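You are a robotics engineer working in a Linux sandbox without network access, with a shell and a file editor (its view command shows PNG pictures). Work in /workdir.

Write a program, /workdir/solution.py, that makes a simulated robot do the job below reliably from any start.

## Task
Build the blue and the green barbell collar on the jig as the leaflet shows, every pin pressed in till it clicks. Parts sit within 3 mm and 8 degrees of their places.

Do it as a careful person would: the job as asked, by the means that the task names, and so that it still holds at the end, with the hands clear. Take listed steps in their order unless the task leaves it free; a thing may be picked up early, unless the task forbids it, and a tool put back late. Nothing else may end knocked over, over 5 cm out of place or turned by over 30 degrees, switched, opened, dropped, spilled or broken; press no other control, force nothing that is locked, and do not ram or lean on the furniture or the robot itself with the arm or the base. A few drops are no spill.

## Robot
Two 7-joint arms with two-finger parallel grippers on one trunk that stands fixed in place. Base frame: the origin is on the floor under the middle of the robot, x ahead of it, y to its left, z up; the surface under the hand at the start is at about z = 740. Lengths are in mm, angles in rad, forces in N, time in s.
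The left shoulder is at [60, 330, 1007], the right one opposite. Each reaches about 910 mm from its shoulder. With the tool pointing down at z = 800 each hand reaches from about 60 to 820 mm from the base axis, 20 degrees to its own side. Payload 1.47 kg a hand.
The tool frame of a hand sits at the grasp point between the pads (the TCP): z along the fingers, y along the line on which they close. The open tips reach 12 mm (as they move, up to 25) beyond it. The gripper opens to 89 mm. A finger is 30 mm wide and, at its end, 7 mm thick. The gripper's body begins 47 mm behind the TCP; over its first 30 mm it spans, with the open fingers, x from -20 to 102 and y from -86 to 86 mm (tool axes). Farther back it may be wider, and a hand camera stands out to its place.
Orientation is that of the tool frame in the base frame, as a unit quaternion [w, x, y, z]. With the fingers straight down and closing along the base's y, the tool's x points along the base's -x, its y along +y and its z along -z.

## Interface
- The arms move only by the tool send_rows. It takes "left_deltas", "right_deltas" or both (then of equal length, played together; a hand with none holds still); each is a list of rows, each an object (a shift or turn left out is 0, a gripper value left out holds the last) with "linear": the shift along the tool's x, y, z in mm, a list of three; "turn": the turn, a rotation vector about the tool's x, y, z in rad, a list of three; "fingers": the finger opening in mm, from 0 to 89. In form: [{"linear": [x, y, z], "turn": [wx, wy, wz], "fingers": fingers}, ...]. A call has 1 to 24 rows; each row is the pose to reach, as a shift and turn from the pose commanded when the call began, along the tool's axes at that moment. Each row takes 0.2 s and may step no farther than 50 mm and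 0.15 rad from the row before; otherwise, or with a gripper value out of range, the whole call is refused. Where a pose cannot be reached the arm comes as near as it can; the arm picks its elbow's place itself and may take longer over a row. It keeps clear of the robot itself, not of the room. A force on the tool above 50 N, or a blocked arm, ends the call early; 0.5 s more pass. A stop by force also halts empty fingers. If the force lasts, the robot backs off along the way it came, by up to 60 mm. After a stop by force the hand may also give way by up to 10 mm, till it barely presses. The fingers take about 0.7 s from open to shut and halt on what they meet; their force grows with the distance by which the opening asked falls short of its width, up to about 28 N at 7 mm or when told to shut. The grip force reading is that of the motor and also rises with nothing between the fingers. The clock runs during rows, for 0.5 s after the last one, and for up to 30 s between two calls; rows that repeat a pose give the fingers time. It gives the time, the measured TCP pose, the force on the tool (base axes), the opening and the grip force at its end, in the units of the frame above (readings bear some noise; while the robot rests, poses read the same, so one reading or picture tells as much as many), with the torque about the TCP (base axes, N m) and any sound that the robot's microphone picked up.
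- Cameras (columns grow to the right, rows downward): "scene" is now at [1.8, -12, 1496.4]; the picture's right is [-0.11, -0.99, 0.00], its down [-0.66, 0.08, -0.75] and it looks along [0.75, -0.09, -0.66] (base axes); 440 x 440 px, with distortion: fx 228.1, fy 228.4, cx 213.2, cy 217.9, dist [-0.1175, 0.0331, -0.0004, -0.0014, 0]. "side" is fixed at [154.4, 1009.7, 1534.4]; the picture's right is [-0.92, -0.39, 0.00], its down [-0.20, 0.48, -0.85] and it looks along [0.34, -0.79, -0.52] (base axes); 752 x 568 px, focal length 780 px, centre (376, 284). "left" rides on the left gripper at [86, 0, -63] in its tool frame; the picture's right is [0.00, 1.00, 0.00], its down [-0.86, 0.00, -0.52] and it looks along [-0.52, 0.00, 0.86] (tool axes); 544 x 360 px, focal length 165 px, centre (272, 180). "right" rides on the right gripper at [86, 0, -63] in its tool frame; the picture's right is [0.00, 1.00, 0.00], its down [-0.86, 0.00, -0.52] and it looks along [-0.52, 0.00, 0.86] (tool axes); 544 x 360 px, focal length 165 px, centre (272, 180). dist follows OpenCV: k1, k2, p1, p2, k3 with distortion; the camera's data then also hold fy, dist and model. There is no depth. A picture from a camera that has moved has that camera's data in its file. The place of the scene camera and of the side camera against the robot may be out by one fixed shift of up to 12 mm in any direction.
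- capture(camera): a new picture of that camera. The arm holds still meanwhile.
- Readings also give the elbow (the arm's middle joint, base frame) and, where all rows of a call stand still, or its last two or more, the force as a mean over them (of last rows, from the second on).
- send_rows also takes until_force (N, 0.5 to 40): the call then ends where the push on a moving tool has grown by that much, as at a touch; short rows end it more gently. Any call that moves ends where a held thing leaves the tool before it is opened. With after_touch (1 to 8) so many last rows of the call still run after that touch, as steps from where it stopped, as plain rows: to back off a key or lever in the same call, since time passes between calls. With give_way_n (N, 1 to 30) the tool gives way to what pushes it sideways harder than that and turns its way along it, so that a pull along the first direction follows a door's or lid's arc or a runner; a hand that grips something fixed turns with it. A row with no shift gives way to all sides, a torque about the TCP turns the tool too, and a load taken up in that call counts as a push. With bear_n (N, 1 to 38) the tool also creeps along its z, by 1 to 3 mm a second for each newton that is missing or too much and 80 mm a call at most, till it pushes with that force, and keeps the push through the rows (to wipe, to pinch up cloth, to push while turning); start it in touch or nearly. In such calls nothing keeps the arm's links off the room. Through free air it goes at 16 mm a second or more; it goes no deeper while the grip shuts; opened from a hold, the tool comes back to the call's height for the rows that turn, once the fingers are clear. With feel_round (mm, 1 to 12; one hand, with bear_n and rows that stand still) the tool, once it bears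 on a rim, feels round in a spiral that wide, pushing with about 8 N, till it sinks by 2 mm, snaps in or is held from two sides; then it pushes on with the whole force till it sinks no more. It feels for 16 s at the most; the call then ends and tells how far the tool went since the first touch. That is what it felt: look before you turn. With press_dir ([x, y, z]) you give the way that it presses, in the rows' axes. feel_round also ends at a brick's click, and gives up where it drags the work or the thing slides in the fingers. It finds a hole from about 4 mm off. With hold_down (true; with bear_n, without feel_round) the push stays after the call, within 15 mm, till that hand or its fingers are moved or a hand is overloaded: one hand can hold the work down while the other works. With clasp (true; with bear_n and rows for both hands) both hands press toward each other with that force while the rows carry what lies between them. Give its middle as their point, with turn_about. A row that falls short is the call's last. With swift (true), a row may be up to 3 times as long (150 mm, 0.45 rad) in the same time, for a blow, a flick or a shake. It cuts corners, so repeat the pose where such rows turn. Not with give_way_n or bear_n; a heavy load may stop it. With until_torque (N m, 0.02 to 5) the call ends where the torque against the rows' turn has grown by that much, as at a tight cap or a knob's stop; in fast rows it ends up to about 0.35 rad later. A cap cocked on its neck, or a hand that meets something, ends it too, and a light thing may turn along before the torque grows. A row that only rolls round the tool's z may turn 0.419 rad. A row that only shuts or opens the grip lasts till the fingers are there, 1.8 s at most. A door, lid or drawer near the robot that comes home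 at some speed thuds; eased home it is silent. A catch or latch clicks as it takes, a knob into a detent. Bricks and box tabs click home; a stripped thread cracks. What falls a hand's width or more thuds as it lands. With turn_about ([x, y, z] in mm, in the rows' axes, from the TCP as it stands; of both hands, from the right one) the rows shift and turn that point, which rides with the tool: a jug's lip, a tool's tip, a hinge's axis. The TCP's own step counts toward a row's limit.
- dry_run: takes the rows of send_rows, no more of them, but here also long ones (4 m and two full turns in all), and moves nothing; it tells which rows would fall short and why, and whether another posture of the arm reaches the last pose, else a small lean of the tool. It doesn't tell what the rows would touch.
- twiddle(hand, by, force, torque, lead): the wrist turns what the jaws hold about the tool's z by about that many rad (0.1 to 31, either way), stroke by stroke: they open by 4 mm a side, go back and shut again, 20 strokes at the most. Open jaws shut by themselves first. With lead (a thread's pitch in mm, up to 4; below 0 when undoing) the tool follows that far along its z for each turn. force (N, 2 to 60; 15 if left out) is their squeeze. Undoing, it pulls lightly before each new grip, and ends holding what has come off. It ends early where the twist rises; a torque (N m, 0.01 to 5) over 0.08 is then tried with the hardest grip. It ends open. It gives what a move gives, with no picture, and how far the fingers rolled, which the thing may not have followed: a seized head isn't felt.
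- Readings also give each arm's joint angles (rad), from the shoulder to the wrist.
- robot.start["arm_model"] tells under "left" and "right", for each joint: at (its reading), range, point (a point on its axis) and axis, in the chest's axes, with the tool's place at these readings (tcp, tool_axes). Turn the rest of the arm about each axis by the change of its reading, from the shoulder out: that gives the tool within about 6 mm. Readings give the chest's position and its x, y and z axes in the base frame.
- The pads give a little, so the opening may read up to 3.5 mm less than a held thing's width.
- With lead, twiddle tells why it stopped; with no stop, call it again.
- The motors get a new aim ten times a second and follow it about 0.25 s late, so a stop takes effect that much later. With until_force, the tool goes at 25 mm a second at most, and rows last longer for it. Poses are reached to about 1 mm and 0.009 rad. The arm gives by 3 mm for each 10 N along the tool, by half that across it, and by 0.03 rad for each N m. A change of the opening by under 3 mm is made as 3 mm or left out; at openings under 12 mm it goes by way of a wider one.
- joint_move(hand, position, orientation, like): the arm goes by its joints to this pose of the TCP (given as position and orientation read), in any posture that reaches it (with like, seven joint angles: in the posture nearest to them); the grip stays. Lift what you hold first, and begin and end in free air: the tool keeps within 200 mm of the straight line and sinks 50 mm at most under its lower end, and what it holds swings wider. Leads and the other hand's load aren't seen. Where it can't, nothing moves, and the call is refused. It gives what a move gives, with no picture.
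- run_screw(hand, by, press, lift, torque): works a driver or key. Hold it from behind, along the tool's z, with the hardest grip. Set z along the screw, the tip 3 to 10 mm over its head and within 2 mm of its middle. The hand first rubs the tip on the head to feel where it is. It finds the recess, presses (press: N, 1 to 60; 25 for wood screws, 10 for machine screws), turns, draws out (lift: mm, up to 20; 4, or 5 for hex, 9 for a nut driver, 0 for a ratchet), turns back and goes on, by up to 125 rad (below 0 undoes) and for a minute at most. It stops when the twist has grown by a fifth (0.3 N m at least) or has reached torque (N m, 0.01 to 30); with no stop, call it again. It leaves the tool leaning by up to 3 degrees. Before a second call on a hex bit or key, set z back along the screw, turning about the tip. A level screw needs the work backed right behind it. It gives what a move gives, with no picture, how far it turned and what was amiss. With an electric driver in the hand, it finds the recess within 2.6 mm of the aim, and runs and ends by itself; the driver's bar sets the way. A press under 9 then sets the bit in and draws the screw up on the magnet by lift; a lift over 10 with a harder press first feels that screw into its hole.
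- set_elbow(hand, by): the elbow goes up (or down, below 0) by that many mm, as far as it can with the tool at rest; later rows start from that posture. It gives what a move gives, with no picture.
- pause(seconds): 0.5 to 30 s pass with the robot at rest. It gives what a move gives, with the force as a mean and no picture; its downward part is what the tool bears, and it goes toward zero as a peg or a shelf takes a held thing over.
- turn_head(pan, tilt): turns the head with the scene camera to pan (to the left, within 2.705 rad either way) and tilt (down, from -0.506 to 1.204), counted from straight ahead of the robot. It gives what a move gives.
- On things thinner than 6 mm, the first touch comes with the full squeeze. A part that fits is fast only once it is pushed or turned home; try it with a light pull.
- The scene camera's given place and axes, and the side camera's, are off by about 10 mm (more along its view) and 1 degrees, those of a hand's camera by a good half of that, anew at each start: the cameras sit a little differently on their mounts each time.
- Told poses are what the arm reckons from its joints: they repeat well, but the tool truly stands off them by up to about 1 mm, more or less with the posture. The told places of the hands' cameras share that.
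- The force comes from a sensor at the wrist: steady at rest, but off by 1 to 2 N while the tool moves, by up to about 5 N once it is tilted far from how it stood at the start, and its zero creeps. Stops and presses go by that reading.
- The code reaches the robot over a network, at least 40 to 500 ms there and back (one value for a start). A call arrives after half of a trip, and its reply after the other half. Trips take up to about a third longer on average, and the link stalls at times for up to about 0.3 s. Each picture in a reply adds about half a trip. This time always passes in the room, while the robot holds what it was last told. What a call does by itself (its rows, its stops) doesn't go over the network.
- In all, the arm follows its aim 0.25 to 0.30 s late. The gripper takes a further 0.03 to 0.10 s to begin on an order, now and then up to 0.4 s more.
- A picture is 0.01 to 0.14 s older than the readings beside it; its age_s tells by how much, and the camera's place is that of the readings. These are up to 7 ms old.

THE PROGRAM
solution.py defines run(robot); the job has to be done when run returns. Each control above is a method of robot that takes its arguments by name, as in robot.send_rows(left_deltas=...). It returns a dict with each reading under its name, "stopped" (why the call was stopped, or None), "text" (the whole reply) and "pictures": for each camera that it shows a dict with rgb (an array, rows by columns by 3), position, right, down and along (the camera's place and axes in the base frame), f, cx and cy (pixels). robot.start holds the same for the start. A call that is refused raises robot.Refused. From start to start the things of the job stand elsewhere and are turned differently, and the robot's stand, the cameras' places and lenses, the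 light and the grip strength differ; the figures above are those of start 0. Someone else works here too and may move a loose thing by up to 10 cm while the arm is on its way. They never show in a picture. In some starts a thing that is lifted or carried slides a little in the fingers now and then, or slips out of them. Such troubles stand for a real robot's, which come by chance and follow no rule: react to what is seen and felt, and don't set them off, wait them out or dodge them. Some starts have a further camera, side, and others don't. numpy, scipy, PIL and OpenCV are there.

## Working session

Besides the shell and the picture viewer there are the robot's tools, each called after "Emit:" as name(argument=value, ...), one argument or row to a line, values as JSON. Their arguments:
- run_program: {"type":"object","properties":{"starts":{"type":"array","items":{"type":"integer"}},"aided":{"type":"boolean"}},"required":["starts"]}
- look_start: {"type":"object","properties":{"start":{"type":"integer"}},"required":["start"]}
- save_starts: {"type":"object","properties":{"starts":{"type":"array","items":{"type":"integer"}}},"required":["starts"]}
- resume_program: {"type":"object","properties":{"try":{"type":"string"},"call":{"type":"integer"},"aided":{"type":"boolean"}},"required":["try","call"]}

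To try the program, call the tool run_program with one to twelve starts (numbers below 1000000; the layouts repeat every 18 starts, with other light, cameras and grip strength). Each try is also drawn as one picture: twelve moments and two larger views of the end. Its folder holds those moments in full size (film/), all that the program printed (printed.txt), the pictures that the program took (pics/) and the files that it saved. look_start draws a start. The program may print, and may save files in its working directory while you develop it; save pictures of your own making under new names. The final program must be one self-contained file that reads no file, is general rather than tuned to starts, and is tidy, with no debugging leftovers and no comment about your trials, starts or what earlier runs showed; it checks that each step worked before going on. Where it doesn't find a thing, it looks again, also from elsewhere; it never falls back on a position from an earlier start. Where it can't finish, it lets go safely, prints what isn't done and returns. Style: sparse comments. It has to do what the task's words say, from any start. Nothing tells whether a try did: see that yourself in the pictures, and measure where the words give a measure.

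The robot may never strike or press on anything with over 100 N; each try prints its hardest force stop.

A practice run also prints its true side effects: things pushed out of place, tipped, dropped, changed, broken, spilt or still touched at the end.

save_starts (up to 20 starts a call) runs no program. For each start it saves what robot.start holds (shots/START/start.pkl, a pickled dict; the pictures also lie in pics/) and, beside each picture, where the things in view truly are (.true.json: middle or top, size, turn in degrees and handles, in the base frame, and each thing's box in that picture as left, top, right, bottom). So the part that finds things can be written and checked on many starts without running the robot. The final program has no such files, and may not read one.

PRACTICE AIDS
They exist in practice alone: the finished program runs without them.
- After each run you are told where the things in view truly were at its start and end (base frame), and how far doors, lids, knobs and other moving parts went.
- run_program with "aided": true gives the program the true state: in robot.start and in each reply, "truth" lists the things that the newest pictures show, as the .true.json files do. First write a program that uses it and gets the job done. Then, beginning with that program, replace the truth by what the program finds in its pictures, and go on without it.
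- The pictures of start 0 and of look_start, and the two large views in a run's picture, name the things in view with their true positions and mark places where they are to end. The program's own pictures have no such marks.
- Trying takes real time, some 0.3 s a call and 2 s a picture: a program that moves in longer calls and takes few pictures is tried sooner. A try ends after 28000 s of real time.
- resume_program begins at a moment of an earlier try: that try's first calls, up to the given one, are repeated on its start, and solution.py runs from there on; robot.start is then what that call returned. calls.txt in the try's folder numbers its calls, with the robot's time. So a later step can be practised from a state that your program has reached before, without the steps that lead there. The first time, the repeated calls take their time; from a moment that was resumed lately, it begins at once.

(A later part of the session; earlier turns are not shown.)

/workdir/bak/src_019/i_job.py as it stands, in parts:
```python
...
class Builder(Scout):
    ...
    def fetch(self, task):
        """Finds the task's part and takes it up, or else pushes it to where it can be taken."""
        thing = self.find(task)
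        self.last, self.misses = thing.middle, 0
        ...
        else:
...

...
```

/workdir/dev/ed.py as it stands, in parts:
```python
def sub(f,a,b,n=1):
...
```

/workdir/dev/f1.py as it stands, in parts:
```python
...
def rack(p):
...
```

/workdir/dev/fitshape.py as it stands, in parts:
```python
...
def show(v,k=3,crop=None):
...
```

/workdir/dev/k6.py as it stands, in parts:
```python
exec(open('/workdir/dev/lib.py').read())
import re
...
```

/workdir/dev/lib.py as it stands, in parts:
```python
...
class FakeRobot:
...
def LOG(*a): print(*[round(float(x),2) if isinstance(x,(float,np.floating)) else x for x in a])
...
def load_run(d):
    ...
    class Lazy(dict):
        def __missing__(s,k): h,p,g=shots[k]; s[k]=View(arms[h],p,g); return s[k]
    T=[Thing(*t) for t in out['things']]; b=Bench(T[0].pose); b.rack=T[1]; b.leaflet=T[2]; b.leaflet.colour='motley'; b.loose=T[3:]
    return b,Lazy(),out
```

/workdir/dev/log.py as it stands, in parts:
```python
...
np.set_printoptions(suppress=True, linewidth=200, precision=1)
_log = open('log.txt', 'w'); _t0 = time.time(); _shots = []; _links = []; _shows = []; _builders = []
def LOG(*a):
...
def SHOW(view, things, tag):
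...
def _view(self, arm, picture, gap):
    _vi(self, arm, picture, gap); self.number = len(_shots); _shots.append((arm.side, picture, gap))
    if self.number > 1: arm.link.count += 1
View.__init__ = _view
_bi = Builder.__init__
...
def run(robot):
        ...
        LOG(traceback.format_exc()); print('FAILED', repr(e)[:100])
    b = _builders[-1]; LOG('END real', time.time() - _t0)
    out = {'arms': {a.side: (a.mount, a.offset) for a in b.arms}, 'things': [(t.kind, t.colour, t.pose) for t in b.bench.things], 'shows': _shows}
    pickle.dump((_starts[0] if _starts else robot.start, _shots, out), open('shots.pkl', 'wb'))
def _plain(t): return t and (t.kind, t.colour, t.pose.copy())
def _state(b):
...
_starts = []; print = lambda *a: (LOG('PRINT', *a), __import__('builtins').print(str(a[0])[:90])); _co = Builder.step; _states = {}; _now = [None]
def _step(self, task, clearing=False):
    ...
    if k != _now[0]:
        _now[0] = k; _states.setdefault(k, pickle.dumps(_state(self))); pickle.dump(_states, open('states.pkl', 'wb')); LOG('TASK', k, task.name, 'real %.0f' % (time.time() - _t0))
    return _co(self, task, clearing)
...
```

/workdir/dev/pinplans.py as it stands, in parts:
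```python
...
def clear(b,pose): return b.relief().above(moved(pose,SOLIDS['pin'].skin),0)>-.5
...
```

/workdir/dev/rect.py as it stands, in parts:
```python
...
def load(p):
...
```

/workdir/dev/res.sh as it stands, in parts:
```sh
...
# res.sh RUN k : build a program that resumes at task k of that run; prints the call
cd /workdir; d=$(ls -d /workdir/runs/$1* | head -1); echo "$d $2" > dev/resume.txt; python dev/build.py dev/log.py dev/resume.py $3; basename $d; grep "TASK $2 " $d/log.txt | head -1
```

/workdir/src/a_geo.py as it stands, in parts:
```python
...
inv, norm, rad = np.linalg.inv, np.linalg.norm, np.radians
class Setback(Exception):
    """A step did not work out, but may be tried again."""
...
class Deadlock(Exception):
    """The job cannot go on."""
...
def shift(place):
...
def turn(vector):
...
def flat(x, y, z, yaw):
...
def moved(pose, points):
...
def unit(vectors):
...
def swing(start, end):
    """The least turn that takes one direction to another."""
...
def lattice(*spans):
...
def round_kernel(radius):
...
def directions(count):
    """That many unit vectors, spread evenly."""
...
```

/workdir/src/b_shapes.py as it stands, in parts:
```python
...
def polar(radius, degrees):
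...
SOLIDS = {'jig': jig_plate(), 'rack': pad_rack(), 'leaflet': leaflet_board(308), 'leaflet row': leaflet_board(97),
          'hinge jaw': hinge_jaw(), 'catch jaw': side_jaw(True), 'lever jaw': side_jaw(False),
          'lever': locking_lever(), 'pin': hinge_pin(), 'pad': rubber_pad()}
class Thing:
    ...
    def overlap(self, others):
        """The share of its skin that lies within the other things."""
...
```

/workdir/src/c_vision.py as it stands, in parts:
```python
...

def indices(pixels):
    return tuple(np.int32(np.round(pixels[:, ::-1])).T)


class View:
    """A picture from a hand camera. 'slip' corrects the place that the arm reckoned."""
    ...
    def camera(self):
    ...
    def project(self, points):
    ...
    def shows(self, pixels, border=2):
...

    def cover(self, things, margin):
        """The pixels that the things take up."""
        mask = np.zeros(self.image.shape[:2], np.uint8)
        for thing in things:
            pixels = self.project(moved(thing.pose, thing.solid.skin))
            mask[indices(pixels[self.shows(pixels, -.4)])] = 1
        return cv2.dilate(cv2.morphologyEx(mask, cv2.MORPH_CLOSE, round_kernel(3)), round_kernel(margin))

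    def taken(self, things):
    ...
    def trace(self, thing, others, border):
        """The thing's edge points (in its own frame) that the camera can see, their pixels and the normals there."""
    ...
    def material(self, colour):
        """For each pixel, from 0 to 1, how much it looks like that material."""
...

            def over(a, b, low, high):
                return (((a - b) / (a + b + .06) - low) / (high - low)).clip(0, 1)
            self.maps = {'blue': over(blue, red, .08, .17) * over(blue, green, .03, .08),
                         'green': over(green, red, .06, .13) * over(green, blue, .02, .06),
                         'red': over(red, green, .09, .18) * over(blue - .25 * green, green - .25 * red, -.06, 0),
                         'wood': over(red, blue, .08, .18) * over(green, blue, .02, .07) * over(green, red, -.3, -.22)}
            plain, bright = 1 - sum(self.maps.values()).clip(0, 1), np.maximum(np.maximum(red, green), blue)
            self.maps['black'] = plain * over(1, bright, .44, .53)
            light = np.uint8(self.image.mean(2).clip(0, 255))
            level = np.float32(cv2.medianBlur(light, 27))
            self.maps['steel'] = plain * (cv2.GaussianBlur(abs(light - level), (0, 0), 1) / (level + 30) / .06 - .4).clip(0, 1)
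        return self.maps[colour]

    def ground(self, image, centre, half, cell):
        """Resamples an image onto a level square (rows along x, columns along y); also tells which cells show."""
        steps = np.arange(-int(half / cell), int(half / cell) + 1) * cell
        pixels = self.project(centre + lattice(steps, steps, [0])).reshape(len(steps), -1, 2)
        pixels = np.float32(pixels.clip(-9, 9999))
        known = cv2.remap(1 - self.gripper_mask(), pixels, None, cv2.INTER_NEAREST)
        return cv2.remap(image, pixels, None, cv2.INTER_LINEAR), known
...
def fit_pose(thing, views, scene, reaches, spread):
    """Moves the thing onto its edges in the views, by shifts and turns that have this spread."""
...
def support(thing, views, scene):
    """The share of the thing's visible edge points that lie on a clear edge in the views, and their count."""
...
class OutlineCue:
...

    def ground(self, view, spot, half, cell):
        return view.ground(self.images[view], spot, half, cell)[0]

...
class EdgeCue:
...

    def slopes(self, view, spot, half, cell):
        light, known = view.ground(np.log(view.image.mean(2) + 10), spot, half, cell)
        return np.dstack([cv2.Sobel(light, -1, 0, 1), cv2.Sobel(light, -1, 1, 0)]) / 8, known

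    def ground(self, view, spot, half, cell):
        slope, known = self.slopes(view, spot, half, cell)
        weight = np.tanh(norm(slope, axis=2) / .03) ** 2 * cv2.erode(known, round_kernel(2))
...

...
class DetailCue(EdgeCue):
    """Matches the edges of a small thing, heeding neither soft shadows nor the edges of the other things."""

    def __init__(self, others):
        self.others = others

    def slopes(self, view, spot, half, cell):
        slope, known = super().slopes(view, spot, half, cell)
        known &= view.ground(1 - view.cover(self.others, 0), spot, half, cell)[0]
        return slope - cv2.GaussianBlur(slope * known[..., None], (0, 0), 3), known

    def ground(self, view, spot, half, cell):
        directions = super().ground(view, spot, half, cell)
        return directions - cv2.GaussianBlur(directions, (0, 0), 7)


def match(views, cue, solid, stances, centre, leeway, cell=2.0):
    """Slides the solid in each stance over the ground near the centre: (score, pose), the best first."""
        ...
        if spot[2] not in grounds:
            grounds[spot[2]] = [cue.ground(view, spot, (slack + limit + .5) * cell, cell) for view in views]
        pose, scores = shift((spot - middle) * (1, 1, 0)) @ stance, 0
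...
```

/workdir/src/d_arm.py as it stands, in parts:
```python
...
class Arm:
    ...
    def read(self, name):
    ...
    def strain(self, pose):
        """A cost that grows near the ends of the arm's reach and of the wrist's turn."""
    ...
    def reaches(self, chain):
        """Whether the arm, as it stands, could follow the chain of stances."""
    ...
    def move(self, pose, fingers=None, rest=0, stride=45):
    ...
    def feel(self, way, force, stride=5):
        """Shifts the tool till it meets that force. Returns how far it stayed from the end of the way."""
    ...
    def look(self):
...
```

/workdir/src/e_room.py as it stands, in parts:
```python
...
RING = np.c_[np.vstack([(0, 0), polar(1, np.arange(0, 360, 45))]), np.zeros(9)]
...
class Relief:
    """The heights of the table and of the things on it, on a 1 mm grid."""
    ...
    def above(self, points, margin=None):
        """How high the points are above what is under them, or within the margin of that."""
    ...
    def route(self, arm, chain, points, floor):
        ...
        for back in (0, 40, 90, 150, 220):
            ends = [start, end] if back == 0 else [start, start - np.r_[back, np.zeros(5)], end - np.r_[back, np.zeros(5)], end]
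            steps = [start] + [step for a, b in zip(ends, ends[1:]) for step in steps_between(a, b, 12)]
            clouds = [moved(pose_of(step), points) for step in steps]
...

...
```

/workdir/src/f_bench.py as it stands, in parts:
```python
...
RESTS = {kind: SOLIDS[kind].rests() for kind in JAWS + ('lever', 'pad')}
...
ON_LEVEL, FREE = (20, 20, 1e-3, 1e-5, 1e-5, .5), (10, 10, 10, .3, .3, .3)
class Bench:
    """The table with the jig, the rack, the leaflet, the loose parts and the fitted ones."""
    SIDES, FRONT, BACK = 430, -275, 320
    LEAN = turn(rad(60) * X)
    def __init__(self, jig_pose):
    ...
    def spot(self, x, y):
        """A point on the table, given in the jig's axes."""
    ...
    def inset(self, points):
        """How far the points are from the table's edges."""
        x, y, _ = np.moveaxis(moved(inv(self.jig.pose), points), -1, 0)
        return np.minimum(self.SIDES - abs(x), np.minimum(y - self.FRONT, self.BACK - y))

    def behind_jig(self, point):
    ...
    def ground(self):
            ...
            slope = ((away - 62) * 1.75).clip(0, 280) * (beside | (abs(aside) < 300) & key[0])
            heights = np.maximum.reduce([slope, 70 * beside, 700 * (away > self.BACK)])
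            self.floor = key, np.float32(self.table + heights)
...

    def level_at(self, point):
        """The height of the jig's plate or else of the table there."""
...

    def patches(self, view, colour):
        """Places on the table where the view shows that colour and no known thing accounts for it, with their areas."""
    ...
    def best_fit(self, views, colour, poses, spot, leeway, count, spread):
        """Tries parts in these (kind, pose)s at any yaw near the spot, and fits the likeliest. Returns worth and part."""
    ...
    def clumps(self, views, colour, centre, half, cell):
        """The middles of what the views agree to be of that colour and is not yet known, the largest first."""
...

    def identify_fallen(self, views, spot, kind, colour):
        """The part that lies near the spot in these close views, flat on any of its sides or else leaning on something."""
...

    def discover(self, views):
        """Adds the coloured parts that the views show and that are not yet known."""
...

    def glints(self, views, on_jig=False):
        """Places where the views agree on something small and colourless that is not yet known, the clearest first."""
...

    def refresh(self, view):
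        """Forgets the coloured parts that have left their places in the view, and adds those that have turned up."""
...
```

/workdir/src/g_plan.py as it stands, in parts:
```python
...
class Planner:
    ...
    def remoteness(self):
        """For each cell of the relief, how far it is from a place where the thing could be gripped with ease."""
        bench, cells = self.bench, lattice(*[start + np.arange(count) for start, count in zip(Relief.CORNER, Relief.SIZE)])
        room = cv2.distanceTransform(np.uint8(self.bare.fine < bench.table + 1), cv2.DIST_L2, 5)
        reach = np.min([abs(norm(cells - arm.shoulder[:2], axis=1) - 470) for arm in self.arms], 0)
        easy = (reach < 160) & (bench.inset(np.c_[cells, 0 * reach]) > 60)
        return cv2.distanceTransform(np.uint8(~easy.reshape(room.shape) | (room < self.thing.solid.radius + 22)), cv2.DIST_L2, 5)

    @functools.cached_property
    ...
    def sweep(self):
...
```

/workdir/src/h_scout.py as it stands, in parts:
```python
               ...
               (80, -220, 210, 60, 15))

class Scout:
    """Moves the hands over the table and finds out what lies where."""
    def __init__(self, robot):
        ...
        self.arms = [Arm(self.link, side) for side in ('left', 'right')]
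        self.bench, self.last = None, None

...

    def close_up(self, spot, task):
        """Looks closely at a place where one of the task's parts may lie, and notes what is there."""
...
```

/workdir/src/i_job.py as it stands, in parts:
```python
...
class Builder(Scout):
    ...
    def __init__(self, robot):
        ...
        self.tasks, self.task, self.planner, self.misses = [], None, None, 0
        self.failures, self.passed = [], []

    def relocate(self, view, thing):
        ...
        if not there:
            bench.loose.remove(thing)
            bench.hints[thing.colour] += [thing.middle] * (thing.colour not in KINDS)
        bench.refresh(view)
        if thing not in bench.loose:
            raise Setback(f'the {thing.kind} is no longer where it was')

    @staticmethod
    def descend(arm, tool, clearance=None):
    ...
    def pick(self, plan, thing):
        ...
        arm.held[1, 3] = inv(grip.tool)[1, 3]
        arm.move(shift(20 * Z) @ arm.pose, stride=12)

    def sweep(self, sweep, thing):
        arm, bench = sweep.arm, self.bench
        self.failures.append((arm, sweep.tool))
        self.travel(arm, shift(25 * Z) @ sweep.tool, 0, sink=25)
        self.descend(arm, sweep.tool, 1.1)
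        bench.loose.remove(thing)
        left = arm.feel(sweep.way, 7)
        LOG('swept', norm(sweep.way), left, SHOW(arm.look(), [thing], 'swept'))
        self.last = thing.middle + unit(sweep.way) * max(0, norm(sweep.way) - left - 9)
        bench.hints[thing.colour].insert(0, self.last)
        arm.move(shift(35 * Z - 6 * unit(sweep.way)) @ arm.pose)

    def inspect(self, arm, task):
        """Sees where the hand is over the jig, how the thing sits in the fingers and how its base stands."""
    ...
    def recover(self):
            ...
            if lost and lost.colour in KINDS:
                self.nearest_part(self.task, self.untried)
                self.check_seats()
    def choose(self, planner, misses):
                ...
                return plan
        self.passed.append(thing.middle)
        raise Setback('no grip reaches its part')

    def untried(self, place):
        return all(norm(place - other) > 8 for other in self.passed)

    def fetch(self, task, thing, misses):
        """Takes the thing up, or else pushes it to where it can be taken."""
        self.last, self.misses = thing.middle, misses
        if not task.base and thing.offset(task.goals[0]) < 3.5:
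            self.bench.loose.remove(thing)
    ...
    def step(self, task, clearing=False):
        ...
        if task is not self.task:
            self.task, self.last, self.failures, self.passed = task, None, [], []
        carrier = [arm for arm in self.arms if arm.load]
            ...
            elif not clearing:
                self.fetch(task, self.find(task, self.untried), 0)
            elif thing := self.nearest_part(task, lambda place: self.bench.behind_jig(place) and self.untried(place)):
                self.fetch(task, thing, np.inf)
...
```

```bash
cd /workdir && python - <<'E'
exec(open('dev/ed.py').read())
# vision
sub('c_vision.py','''    def cover(self, things, margin):
        """The pixels that the things take up."""
        mask = np.zeros(self.image.shape[:2], np.uint8)
        for thing in things:
            pixels = self.project(moved(thing.pose, thing.solid.skin))
            mask[indices(pixels[self.shows(pixels, -.4)])] = 1
        return cv2.dilate(cv2.morphologyEx(mask, cv2.MORPH_CLOSE, round_kernel(3)), round_kernel(margin))
''','''    def stamp(self, clouds):
        mask = np.zeros(self.image.shape[:2], np.uint8)
        for pixels in map(self.project, clouds):
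            mask[indices(pixels[self.shows(pixels, -.4)])] = 1
        return mask

    def cover(self, things, margin):
        """The pixels that the things take up."""
        mask = self.stamp(moved(thing.pose, thing.solid.skin) for thing in things)
        return cv2.dilate(cv2.morphologyEx(mask, cv2.MORPH_CLOSE, round_kernel(3)), round_kernel(margin))

    def clutter(self, things, bases, margin):
        """The pixels that the things take up, but of the bases among them only those on their edges."""
        edges = self.stamp(moved(base.pose, self.trace(base, [], 0)[0]) for base in bases)
        return self.cover([thing for thing in things if thing not in bases], margin) | cv2.dilate(edges, round_kernel(2))
''')
sub('c_vision.py','''            self.maps['steel'] = plain * (cv2.GaussianBlur(abs(light - level), (0, 0), 1) / (level + 30) / .06 - .4).clip(0, 1)
        return self.maps[colour]

    def ground(self, image, centre, half, cell):
        """Resamples an image onto a level square (rows along x, columns along y); also tells which cells show."""
        steps = np.arange(-int(half / cell), int(half / cell) + 1) * cell
        pixels = self.project(centre + lattice(steps, steps, [0])).reshape(len(steps), -1, 2)
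        pixels = np.float32(pixels.clip(-9, 9999))
''','''            maps['steel'] = plain * (cv2.GaussianBlur(abs(light - level), (0, 0), 1) / (level + 30) / .06 - .4).clip(0, 1)
            self.maps = {name: np.uint8(255 * like) for name, like in maps.items()}
        return self.maps[colour] / np.float32(255)

    def resample(self, image, cells):
        """What an image shows at a grid of points, and which of them show."""
        pixels = np.float32(self.project(cells).clip(-9, 9999))
''')
sub('c_vision.py','''            self.maps = {'blue': over(blue, red, .08, .17) * over(blue, green, .03, .08),
                         'green': over(green, red, .06, .13) * over(green, blue, .02, .06),
                         'red': over(red, green, .09, .18) * over(blue - .25 * green, green - .25 * red, -.06, 0),
                         'wood': over(red, blue, .08, .18) * over(green, blue, .02, .07) * over(green, red, -.3, -.22)}
            plain, bright = 1 - sum(self.maps.values()).clip(0, 1), np.maximum(np.maximum(red, green), blue)
            self.maps['black']''','''            maps = {'blue': over(blue, red, .08, .17) * over(blue, green, .03, .08),
                    'green': over(green, red, .06, .13) * over(green, blue, .02, .06),
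                    'red': over(red, green, .09, .18) * over(blue - .25 * green, green - .25 * red, -.06, 0),
                    'wood': over(red, blue, .08, .18) * over(green, blue, .02, .07) * over(green, red, -.3, -.22)}
            plain, bright = 1 - sum(maps.values()).clip(0, 1), np.maximum(np.maximum(red, green), blue)
            maps['black']''')
sub('c_vision.py','''def indices(pixels):''','''def square(centre, half, cell):
    """A level grid of points, with rows along x and columns along y."""
    steps = np.arange(-int(half / cell), int(half / cell) + 1) * cell
    return centre + lattice(steps, steps, [0]).reshape(len(steps), -1, 3)


def indices(pixels):''')
s=open('src/c_vision.py').read()
s=s.replace("def ground(self, view, spot, half, cell):","def ground(self, view, cells):").replace("def slopes(self, view, spot, half, cell):","def slopes(self, view, cells):")
s=s.replace("view.ground(self.images[view], spot, half, cell)","view.resample(self.images[view], cells)").replace("view.ground(np.log(view.image.mean(2) + 10), spot, half, cell)","view.resample(np.log(view.image.mean(2) + 10), cells)")
s=s.replace(".slopes(view, spot, half, cell)",".slopes(view, cells)").replace("super().ground(view, spot, half, cell)","super().ground(view, cells)")
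s=s.replace("[cue.ground(view, spot, (slack + limit + .5) * cell, cell) for view in views]","[cue.ground(view, square(spot, (slack + limit + .5) * cell, cell)) for view in views]")
s=s.replace('''    def __init__(self, others):
        self.others = others
''','''    def __init__(self, views, others, bases):
        self.free = {view: 1 - view.clutter(others, bases, 0) for view in views}
''').replace("known &= view.ground(1 - view.cover(self.others, 0), spot, half, cell)[0]","known &= view.resample(self.free[view], cells)[0]")
open('src/c_vision.py','w').write(s)
# bench
s=open('src/f_bench.py').read()
a=s.index("    def level_at"); b=s.index("    def patches"); s=s[:a]+s[b:]
a=s.index("    def glints"); b=s.index("    def refresh")
s=s[:a]+'''    def glints(self, views, raised=False):
        """Places where the views agree on something small and colourless that is not yet known, the clearest first.

        They lie on the table, or else raised on the jig and the rack."""
        bases, cells, total, places = [self.jig, self.rack] * raised, square(self.spot(0, 0), 450, 2), 0, []
        relief = Relief(np.full(Relief.SIZE, self.table, np.float32), bases)
        cells[..., 2] = relief.fine[relief.cells(cells)] + 4
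        for view in views:
            free = 1 - view.clutter(self.things, bases, 3)
            layers, known = view.resample(np.dstack([view.material('steel') * free, free]), cells)
            total = total + layers * (known * (200 / norm(cells - view.camera[:3, 3], axis=2)) ** 3)[..., None]
        within = cells[..., 2] > self.table + 8 if raised else self.inset(cells) > 4
        peaks = cv2.GaussianBlur(np.float32(total[..., 0] / (total[..., 1] + .08) * within), (0, 0), 3.5)
        while peaks.max() > .3:
            places.append((peaks.max(), cells[np.unravel_index(peaks.argmax(), peaks.shape)]))
            peaks[norm(cells - places[-1][1], axis=2) < 28] = 0
        return places

    def fit_pin(self, views, spot, lies, bases, spread):
        """Tries a pin near the spot at these heights and slopes, at any yaw. Returns worth and pin."""
        solid, relief, guesses = SOLIDS['pin'], self.relief(), [(0, None)]
        stances = [flat(0, 0, level, rad(degrees)) @ turn(slope * Y) @ RESTS['pin'][0]
                   for level, slope in lies for degrees in range(0, 360, 8)]
        found = match(views, DetailCue(views, self.things, bases), solid, stances, spot, 34, 1)
        found = [guess for guess in found if not bases or abs(relief.above(moved(guess[1], solid.hull), 0)) < 3]
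        reverse = [guess for guess in found if guess[1][:3, 2] @ found[0][1][:3, 2] < -.8]
        for score, pose in found[:2] + reverse[:1]:
            pin = Thing('pin', 'steel', pose)
            fit_pose(pin, views, self.things, (3, 2, 2), spread)
            guesses.append((3 * score + support(pin, views, self.things)[0] - 2 * pin.overlap(self.things), pin))
        worth, pin = max(guesses, key=lambda guess: guess[0])
        if pin: LOG('pin', spot, [round(guess[0], 2) for guess in guesses[1:]], pin.middle, SHOW(views[0], [pin], 'pin'), len(lies))
        return worth - .12 * bool(bases), pin

    def identify_pin(self, views, spot, thorough):
        """The likeliest pin near the spot in these close views, and its worth: on the table, on something or leaning."""
        relief, bases = self.relief(), [self.jig, self.rack]
        heights = relief.fine[relief.cells(square(spot, 24, 3))].clip(max=self.table + 45)
        levels, areas = np.unique(heights.round(), return_counts=True)
        best = self.fit_pin(views, spot, [(self.table, 0)], [], (2, 2, 1e-3, 1e-5, 1e-5, .1))
        for lies, spread in (([(level, 0) for level in levels[(areas > 30) & (levels > self.table + 5)]], (2, 2, .5, .01, .01, .1)),
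                             (lattice(np.arange(levels[0] + 2, levels[-1], 6), (-.6, -.3, .3, .6)), (2, 2, 2, .1, .1, .1))):
            if thorough and best[0] < 1 and len(lies):
                best = max(best, self.fit_pin(views, spot, lies, bases, spread), key=lambda fit: fit[0])
        return best

'''+s[b:]
a=s.index("    def identify_fallen"); b=s.index("    def discover")
s=s[:a]+'''    def identify_fallen(self, views, middle, kind, colour):
        """The part that has about this middle in these close views, flat on any of its sides or leaning on something."""
        solid, relief = SOLIDS[kind], self.relief()
        level = np.median(relief.fine[relief.cells(middle + 5 * RING)])
        resting = [(kind, shift(level * Z) @ rest) for rest in RESTS[kind]]
        best = self.best_fit(views, colour, resting, middle, 24, 6, (20, 20, 1.5, 1e-5, 1e-5, .5))
        LOG('   resting', best[0], best[1].middle, best[1].pose[2, :3], SHOW(views[0], [best[1]], 'rest'))
        for count in (0, 90):
            if best[0] < .7 - .15 * bool(count):
                leaning = [(kind, shift(middle - 3 * Z) @ turn(swing(down, -Z)) @ shift(-solid.middle)) for down in directions(count)]
                worth, thing = self.best_fit(views, colour, leaning or resting, middle, 20, 12, FREE)
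                LOG('   leaning', worth, thing.middle, thing.pose[2, :3], SHOW(views[0], [thing], 'lean'))
                best = max(best, (worth - .06, thing), key=lambda fit: fit[0])
        return best

'''+s[b:]
s=s.replace("""        return np.minimum(self.SIDES - abs(x), np.minimum(y - self.FRONT, self.BACK - y))""","""        return np.minimum(self.SIDES - abs(x), np.minimum(y - self.FRONT, self.BACK - 16 - y))""")
open('src/f_bench.py','w').write(s)
sub('f_bench.py',"self.BACK - 16 - y","self.BACK - y")
sub('f_bench.py',"SIDES, FRONT, BACK = 430, -275, 320","SIDES, FRONT, BACK = 430, -275, 305")
sub('f_bench.py',"700 * (away > self.BACK)","700 * (away > self.BACK + 15)")
# scout
s=open('src/h_scout.py').read()
a=s.index("    def close_up")
s=s[:a]+'''    def close_up(self, spot, task, doubt):
        """Looks closely at a place where one of the task's parts may lie, and notes what is there.

        What is unclear or lies aside gets a look of its own. The greater the doubt, the less clear a part need be."""
        bench, arm, hints = self.bench, self.nearest_arm(spot), self.bench.hints[task.colour]
        hints[:] = [hint for hint in hints if norm((hint - spot)[:2]) >= 30]
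        swerve = 115 * count_near(spot, self.looks)
        self.looks.append(spot)
        if task.kind == 'pin':
            views = [view for yaw in (60, 170) for view in self.look_at(arm, spot, 100, yaw + swerve, 0)]
            bench.loose = [thing for thing in bench.loose if thing.kind != 'pin' or norm(thing.middle - spot) > 40]
            for count in range(3 * bool(views)):
                worth, pin = bench.identify_pin(views, spot, count == 0)
                if worth < .93 - doubt:
                    hints += [pin.middle] if worth > .72 and count == 0 and count_near(pin.middle, self.looks) < 2 else []
                    break
                bench.loose.append(pin)
                hints[:0] = [pin.middle] * int(norm((pin.middle - spot)[:2]) > 18)
            return
        views = [view for yaw in (50, 170, 290) for view in self.look_at(arm, spot, 120, yaw + swerve / 2, -12)]
        for middle in bench.clumps(views, task.colour, spot, 120, 3):
            worth, thing = bench.identify_fallen(views, middle, task.kind, task.colour) if norm((middle - spot)[:2]) < 30 else (.3, None)
            if thing and worth > .45 - doubt:
                bench.loose.append(thing)
                hints.clear()
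                return
            hints += [middle] * (worth > .25 and count_near(middle, self.looks) < 1 + bool(thing))

    def search(self, task, round_):
        """Looks for the task's part: first near where one was last, then all over the table, then from other sides."""
        bench, nearby, self.looks = self.bench, round_ == 0 and self.last is not None, []
        if nearby:
            arm = self.nearest_arm(self.last)
            views = [view for yaw in (50, 180, 300) for view in self.look_at(arm, np.r_[self.last[:2], bench.table], 230, yaw, 0)]
        else:
            stops = [(x, y, distance, yaw + 120 * (round_ > 1), pitch) for x, y, distance, yaw, pitch in TABLE_VIEWS + JIG_VIEWS[1:4]]
            views = [view for arm in sorted(self.arms, key=lambda arm: arm.waits) for view in self.tour(arm, stops)]
        if task.kind != 'pin':
            if round_ > 1:
                bench.loose = [thing for thing in bench.loose if thing.colour != task.colour]
            bench.hints[task.colour] = bench.clumps(views, task.colour, self.last if nearby else bench.spot(0, 0), 440 - 160 * nearby, 5)
            return
        glints = bench.glints(views)[:8] + bench.glints(views, True)[:4 * bool(self.last is not None or round_ > 1)]
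        LOG('glints', [(round(float(c), 2), spot.round()) for c, spot in glints])
        known = bench.hints['steel'] * nearby
        bench.hints['steel'] = [spot for clearness, spot in sorted(glints, key=lambda glint: -glint[0])
                                if clearness > .55 - .1 * round_ and not count_near(spot, known, 25)] + known

    def nearest_part(self, task, wanted, doubt=0):
        """The nearest of the task's parts in a wanted place, if the hints lead to one."""
        for _ in range(20):
            things = [thing for thing in self.bench.loose if (thing.kind, thing.colour) == (task.kind, task.colour) and wanted(thing.middle)]
            thing = min(things, key=lambda thing: norm(thing.middle - task.goals[0][:3, 3]), default=None)
            hints = [hint for hint in self.bench.hints[task.colour] if wanted(hint)]
            if thing and task.kind == 'pin':
                hints = [hint for hint in hints if norm(hint - thing.middle) < 1]
            if not hints:
                break
            self.close_up(hints[0], task, doubt)
        return thing

    def find(self, task):
        """One of the task's parts. Where it has been tried for in vain, it is tried again only after a search."""
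        for round_ in range(4):
            if round_:
                self.search(task, round_ - 1)
            if thing := self.nearest_part(task, lambda place: count_near(place, self.tries, 8) < 3 + 3 * round_, .04 * round_):
                return thing
        raise Deadlock('no part for it is in sight and in reach')
'''
s=s.replace("self.bench, self.last = None, None","self.bench, self.last, self.looks, self.tries = None, None, [], []")
s=s.replace('''class Scout:''','''def count_near(place, places, within=15):
    return sum(bool(norm((place - other)[:2]) < within) for other in places)


class Scout:''')
open('src/h_scout.py','w').write(s)
# job
sub('i_job.py',"self.failures, self.passed = [], []","self.failures = []")
sub('i_job.py',"self.task, self.last, self.failures, self.passed = task, None, [], []","self.task, self.last, self.failures, self.tries = task, None, [], []")
sub('i_job.py','''        self.passed.append(thing.middle)
        raise Setback('no grip reaches its part')

    def untried(self, place):
        return all(norm(place - other) > 8 for other in self.passed)
''','''        self.tries += [thing.middle] * 2
        raise Setback('no grip reaches its part')
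''')
sub('i_job.py',"self.nearest_part(self.task, self.untried)","self.nearest_part(self.task, lambda place: True)")
sub('i_job.py',"self.find(task, self.untried)","self.find(task)")
sub('i_job.py',"self.bench.behind_jig(place) and self.untried(place))","self.bench.behind_jig(place) and count_near(place, self.tries, 8) < 5)")
sub('i_job.py','''        self.last, self.misses = thing.middle, misses
''','''        self.last, self.misses, self.looks, self.planner = thing.middle, misses, [], None
        self.tries.append(thing.middle)
''')
sub('i_job.py','''        self.descend(arm, sweep.tool, 1.1)
        bench.loose.remove(thing)
        left = arm.feel(sweep.way, 7)
        LOG('swept', norm(sweep.way), left, SHOW(arm.look(), [thing], 'swept'))
        self.last = thing.middle + unit(sweep.way) * max(0, norm(sweep.way) - left - 9)
        bench.hints[thing.colour].insert(0, self.last)
''','''        bench.loose.remove(thing)
        bench.hints[thing.colour].insert(0, thing.middle)
        self.descend(arm, sweep.tool, 1.1)
        left = arm.feel(sweep.way, 7)
        LOG('swept', norm(sweep.way), left, SHOW(arm.look(), [thing], 'swept'))
        self.last = bench.hints[thing.colour][0] = thing.middle + unit(sweep.way) * max(0, norm(sweep.way) - left - 9)
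''')
sub('i_job.py','''        arm.move(shift(20 * Z) @ arm.pose, stride=12)

''','''        arm.move(shift(20 * Z) @ arm.pose, stride=12)
        self.bring_in(arm)

    def bring_in(self, arm):
        """Takes a thing that was lifted near the table's edge farther in, so that it cannot fall off."""
        relief, points, pose, ways = self.bench.relief(), moved(arm.pose, self.outline(arm, [arm.gap])), arm.pose, [0 * X]
        for step in 10 * np.c_[polar(1, np.arange(0, 360, 15)), np.zeros(24)]:
            ways += itertools.takewhile(lambda way: relief.above(points + way) > 5 and arm.strain(shift(way) @ pose) < 2,
                                        np.outer(range(1, 13), step))
        way = max(ways, key=lambda way: min(self.bench.inset(pose[:3, 3] + way), 140) - .3 * norm(way))
        if norm(way) > 15 and arm.reaches(arm.stances([shift(way) @ pose])):
            LOG('bring in', way)
            arm.run(arm.stances([shift(way) @ pose]), stride=5, until_force=4)

''')
sub('e_room.py','''            ends = [start, end] if back == 0 else [start, start - np.r_[back, np.zeros(5)], end - np.r_[back, np.zeros(5)], end]
''','''            drawn = [np.r_[min(stance[0], max(start[0], end[0]) - back), stance[1:]] for stance in chain]
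            ends = [start] + drawn * bool(back) + [end]
''')
sub('g_plan.py','''        bench, cells = self.bench, lattice(*[start + np.arange(count) for start, count in zip(Relief.CORNER, Relief.SIZE)])
        room = cv2.distanceTransform(np.uint8(self.bare.fine < bench.table + 1), cv2.DIST_L2, 5)
        reach = np.min([abs(norm(cells - arm.shoulder[:2], axis=1) - 470) for arm in self.arms], 0)
        easy = (reach < 160) & (bench.inset(np.c_[cells, 0 * reach]) > 60)
        return cv2.distanceTransform(np.uint8(~easy.reshape(room.shape) | (room < self.thing.solid.radius + 22)), cv2.DIST_L2, 5)
''','''        bench, cells = self.bench, lattice(*map(range, Relief.CORNER, Relief.CORNER + Relief.SIZE, (5, 5)), [0])
        room = cv2.distanceTransform(np.uint8(self.bare.fine < bench.table + 1), cv2.DIST_L2, 5)
        reach = np.min([abs(norm((cells - arm.shoulder)[:, :2], axis=1) - 470) for arm in self.arms], 0)
        easy = ((reach < 160) & (bench.inset(cells) > 60)).reshape(Relief.SIZE // 5).repeat(5, 0).repeat(5, 1)
        return cv2.distanceTransform(np.uint8(~easy | (room < self.thing.solid.radius + 22)), cv2.DIST_L2, 5)
''')
# dev logging: incremental
s=open('dev/log.py').read()
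s=s.replace("_shots.append((arm.side, picture, gap))","_shots.append(_rec.tell()); pickle.dump((arm.side, picture, gap), _rec); _rec.flush()")
s=s.replace("_log = open(","import resource; _rec = open('views.pkl', 'wb'); _log = open(")
a=s.index("    b = _builders[-1]; LOG('END real'"); b=s.index("def _plain")
s=s[:a]+'''    LOG('END real', time.time() - _t0, 'rss', _rss()); _dump()
def _rss(): return resource.getrusage(resource.RUSAGE_SELF).ru_maxrss // 1024
def _dump():
    b = _builders[-1]
    out = {'arms': {a.side: (a.mount, a.offset) for a in b.arms}, 'things': [(t.kind, t.colour, t.pose) for t in b.bench.things], 'shows': _shows}
    pickle.dump(({k: v for k, v in (_starts[0] if _starts else b.link.robot.start).items() if k != 'pictures'}, _shots, out), open('shots.pkl', 'wb'))
'''+s[b:]
s=s.replace("'real %.0f' % (time.time() - _t0))","'real %.0f' % (time.time() - _t0), 'rss', _rss())\n    _dump()")
s=s.replace("    if self.number > 1: arm.link.count += 1\n","    if self.number > 1: arm.link.count += 1\n")
open('dev/log.py','w').write(s)
sub('dev/lib.py',"def __missing__(s,k): h,p,g=shots[k]; s[k]=View(arms[h],p,g); return s[k]","""def __missing__(s,k):
            r=shots[k]
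            if isinstance(r,int): f=open(d+'/views.pkl','rb'); f.seek(r); r=pickle.load(f)
            h,p,g=r; s[k]=View(arms[h],p,g); return s[k]""")
E
python dev/build.py && python dev/lint.py; grep -n "\.ground(" src/*.py | cut -c1-120
```

```text
2209 lines
unused globals ['run']
unknown attrs ['Refused', '_replace', 'as_matrix', 'as_quat', 'as_rotvec', 'capture', 'dry_run', 'equations', 'format_exc', 'from_matrix', 'from_quat', 'vertices']
unused members []
unused local close_lever {'pose'}
long lines 22 lines 2209
src/c_vision.py:300:        directions = super().ground(view, cells)
src/c_vision.py:312:            grounds[spot[2]] = [cue.ground(view, square(spot, (slack + limit + .5) * cell, cell)) fo
src/f_bench.py:57:        return Relief(self.ground(), [thing for thing in self.things if thing not in left_out])
```

```bash
cd /workdir && ls && wc -l src/* && ls dev runs | head -120
```

```text
bak
dev
pics
runs
shots
solution.py
src
start0
v
    94 src/a_geo.py
   230 src/b_shapes.py
   320 src/c_vision.py
   203 src/d_arm.py
    75 src/e_room.py
   234 src/f_bench.py
   325 src/g_plan.py
   248 src/h_scout.py
   480 src/i_job.py
  2209 total
dev:
base.py
build.py
cal.pkl
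cal_proto.py
e1.py
e2.py
e3.py
e4.py
e5.py
e6.py
ed.py
f1.py
f2.py
f3.py
f4.py
fitshape.py
g1.py
g2.py
g3.py
h1.py
h2.py
h3.py
h4.py
h5.py
h6.py
h7.py
h8.py
k1.py
k2.py
k3.py
k4.py
k5.py
k6.py
lg.sh
lib.py
lint.py
log.py
par1.pkl
par3.pkl
par4.pkl
parts.pkl
pinplans.py
pinset.py
plans.py
rect.py
res.sh
resume.py
resume.txt
show.py
vs.py
x1.py
x2.py

runs:
002_start2
003_start0
004_start0
005_start0
006_start1
007_start13
007_start5
007_start7
007_start9
008_start0
008_start1
009_start18
009_start22
009_start26
009_start27
009_start28
009_start31
010_start15
010_start4
011_start15
012_start15
013_start15
013_start3
013_start4
014_start15
014_start4
015_start15
015_start4
016_start15
017_start15
017_start3
018_start15
019_start0
019_start1
019_start2
019_start3
019_start4
019_start5
019_start6
019_start7
019_start8
019_start9
020_start0
020_start1
020_start10
020_start11
020_start2
020_start3
020_start4
020_start7
020_start8
020_start9
```

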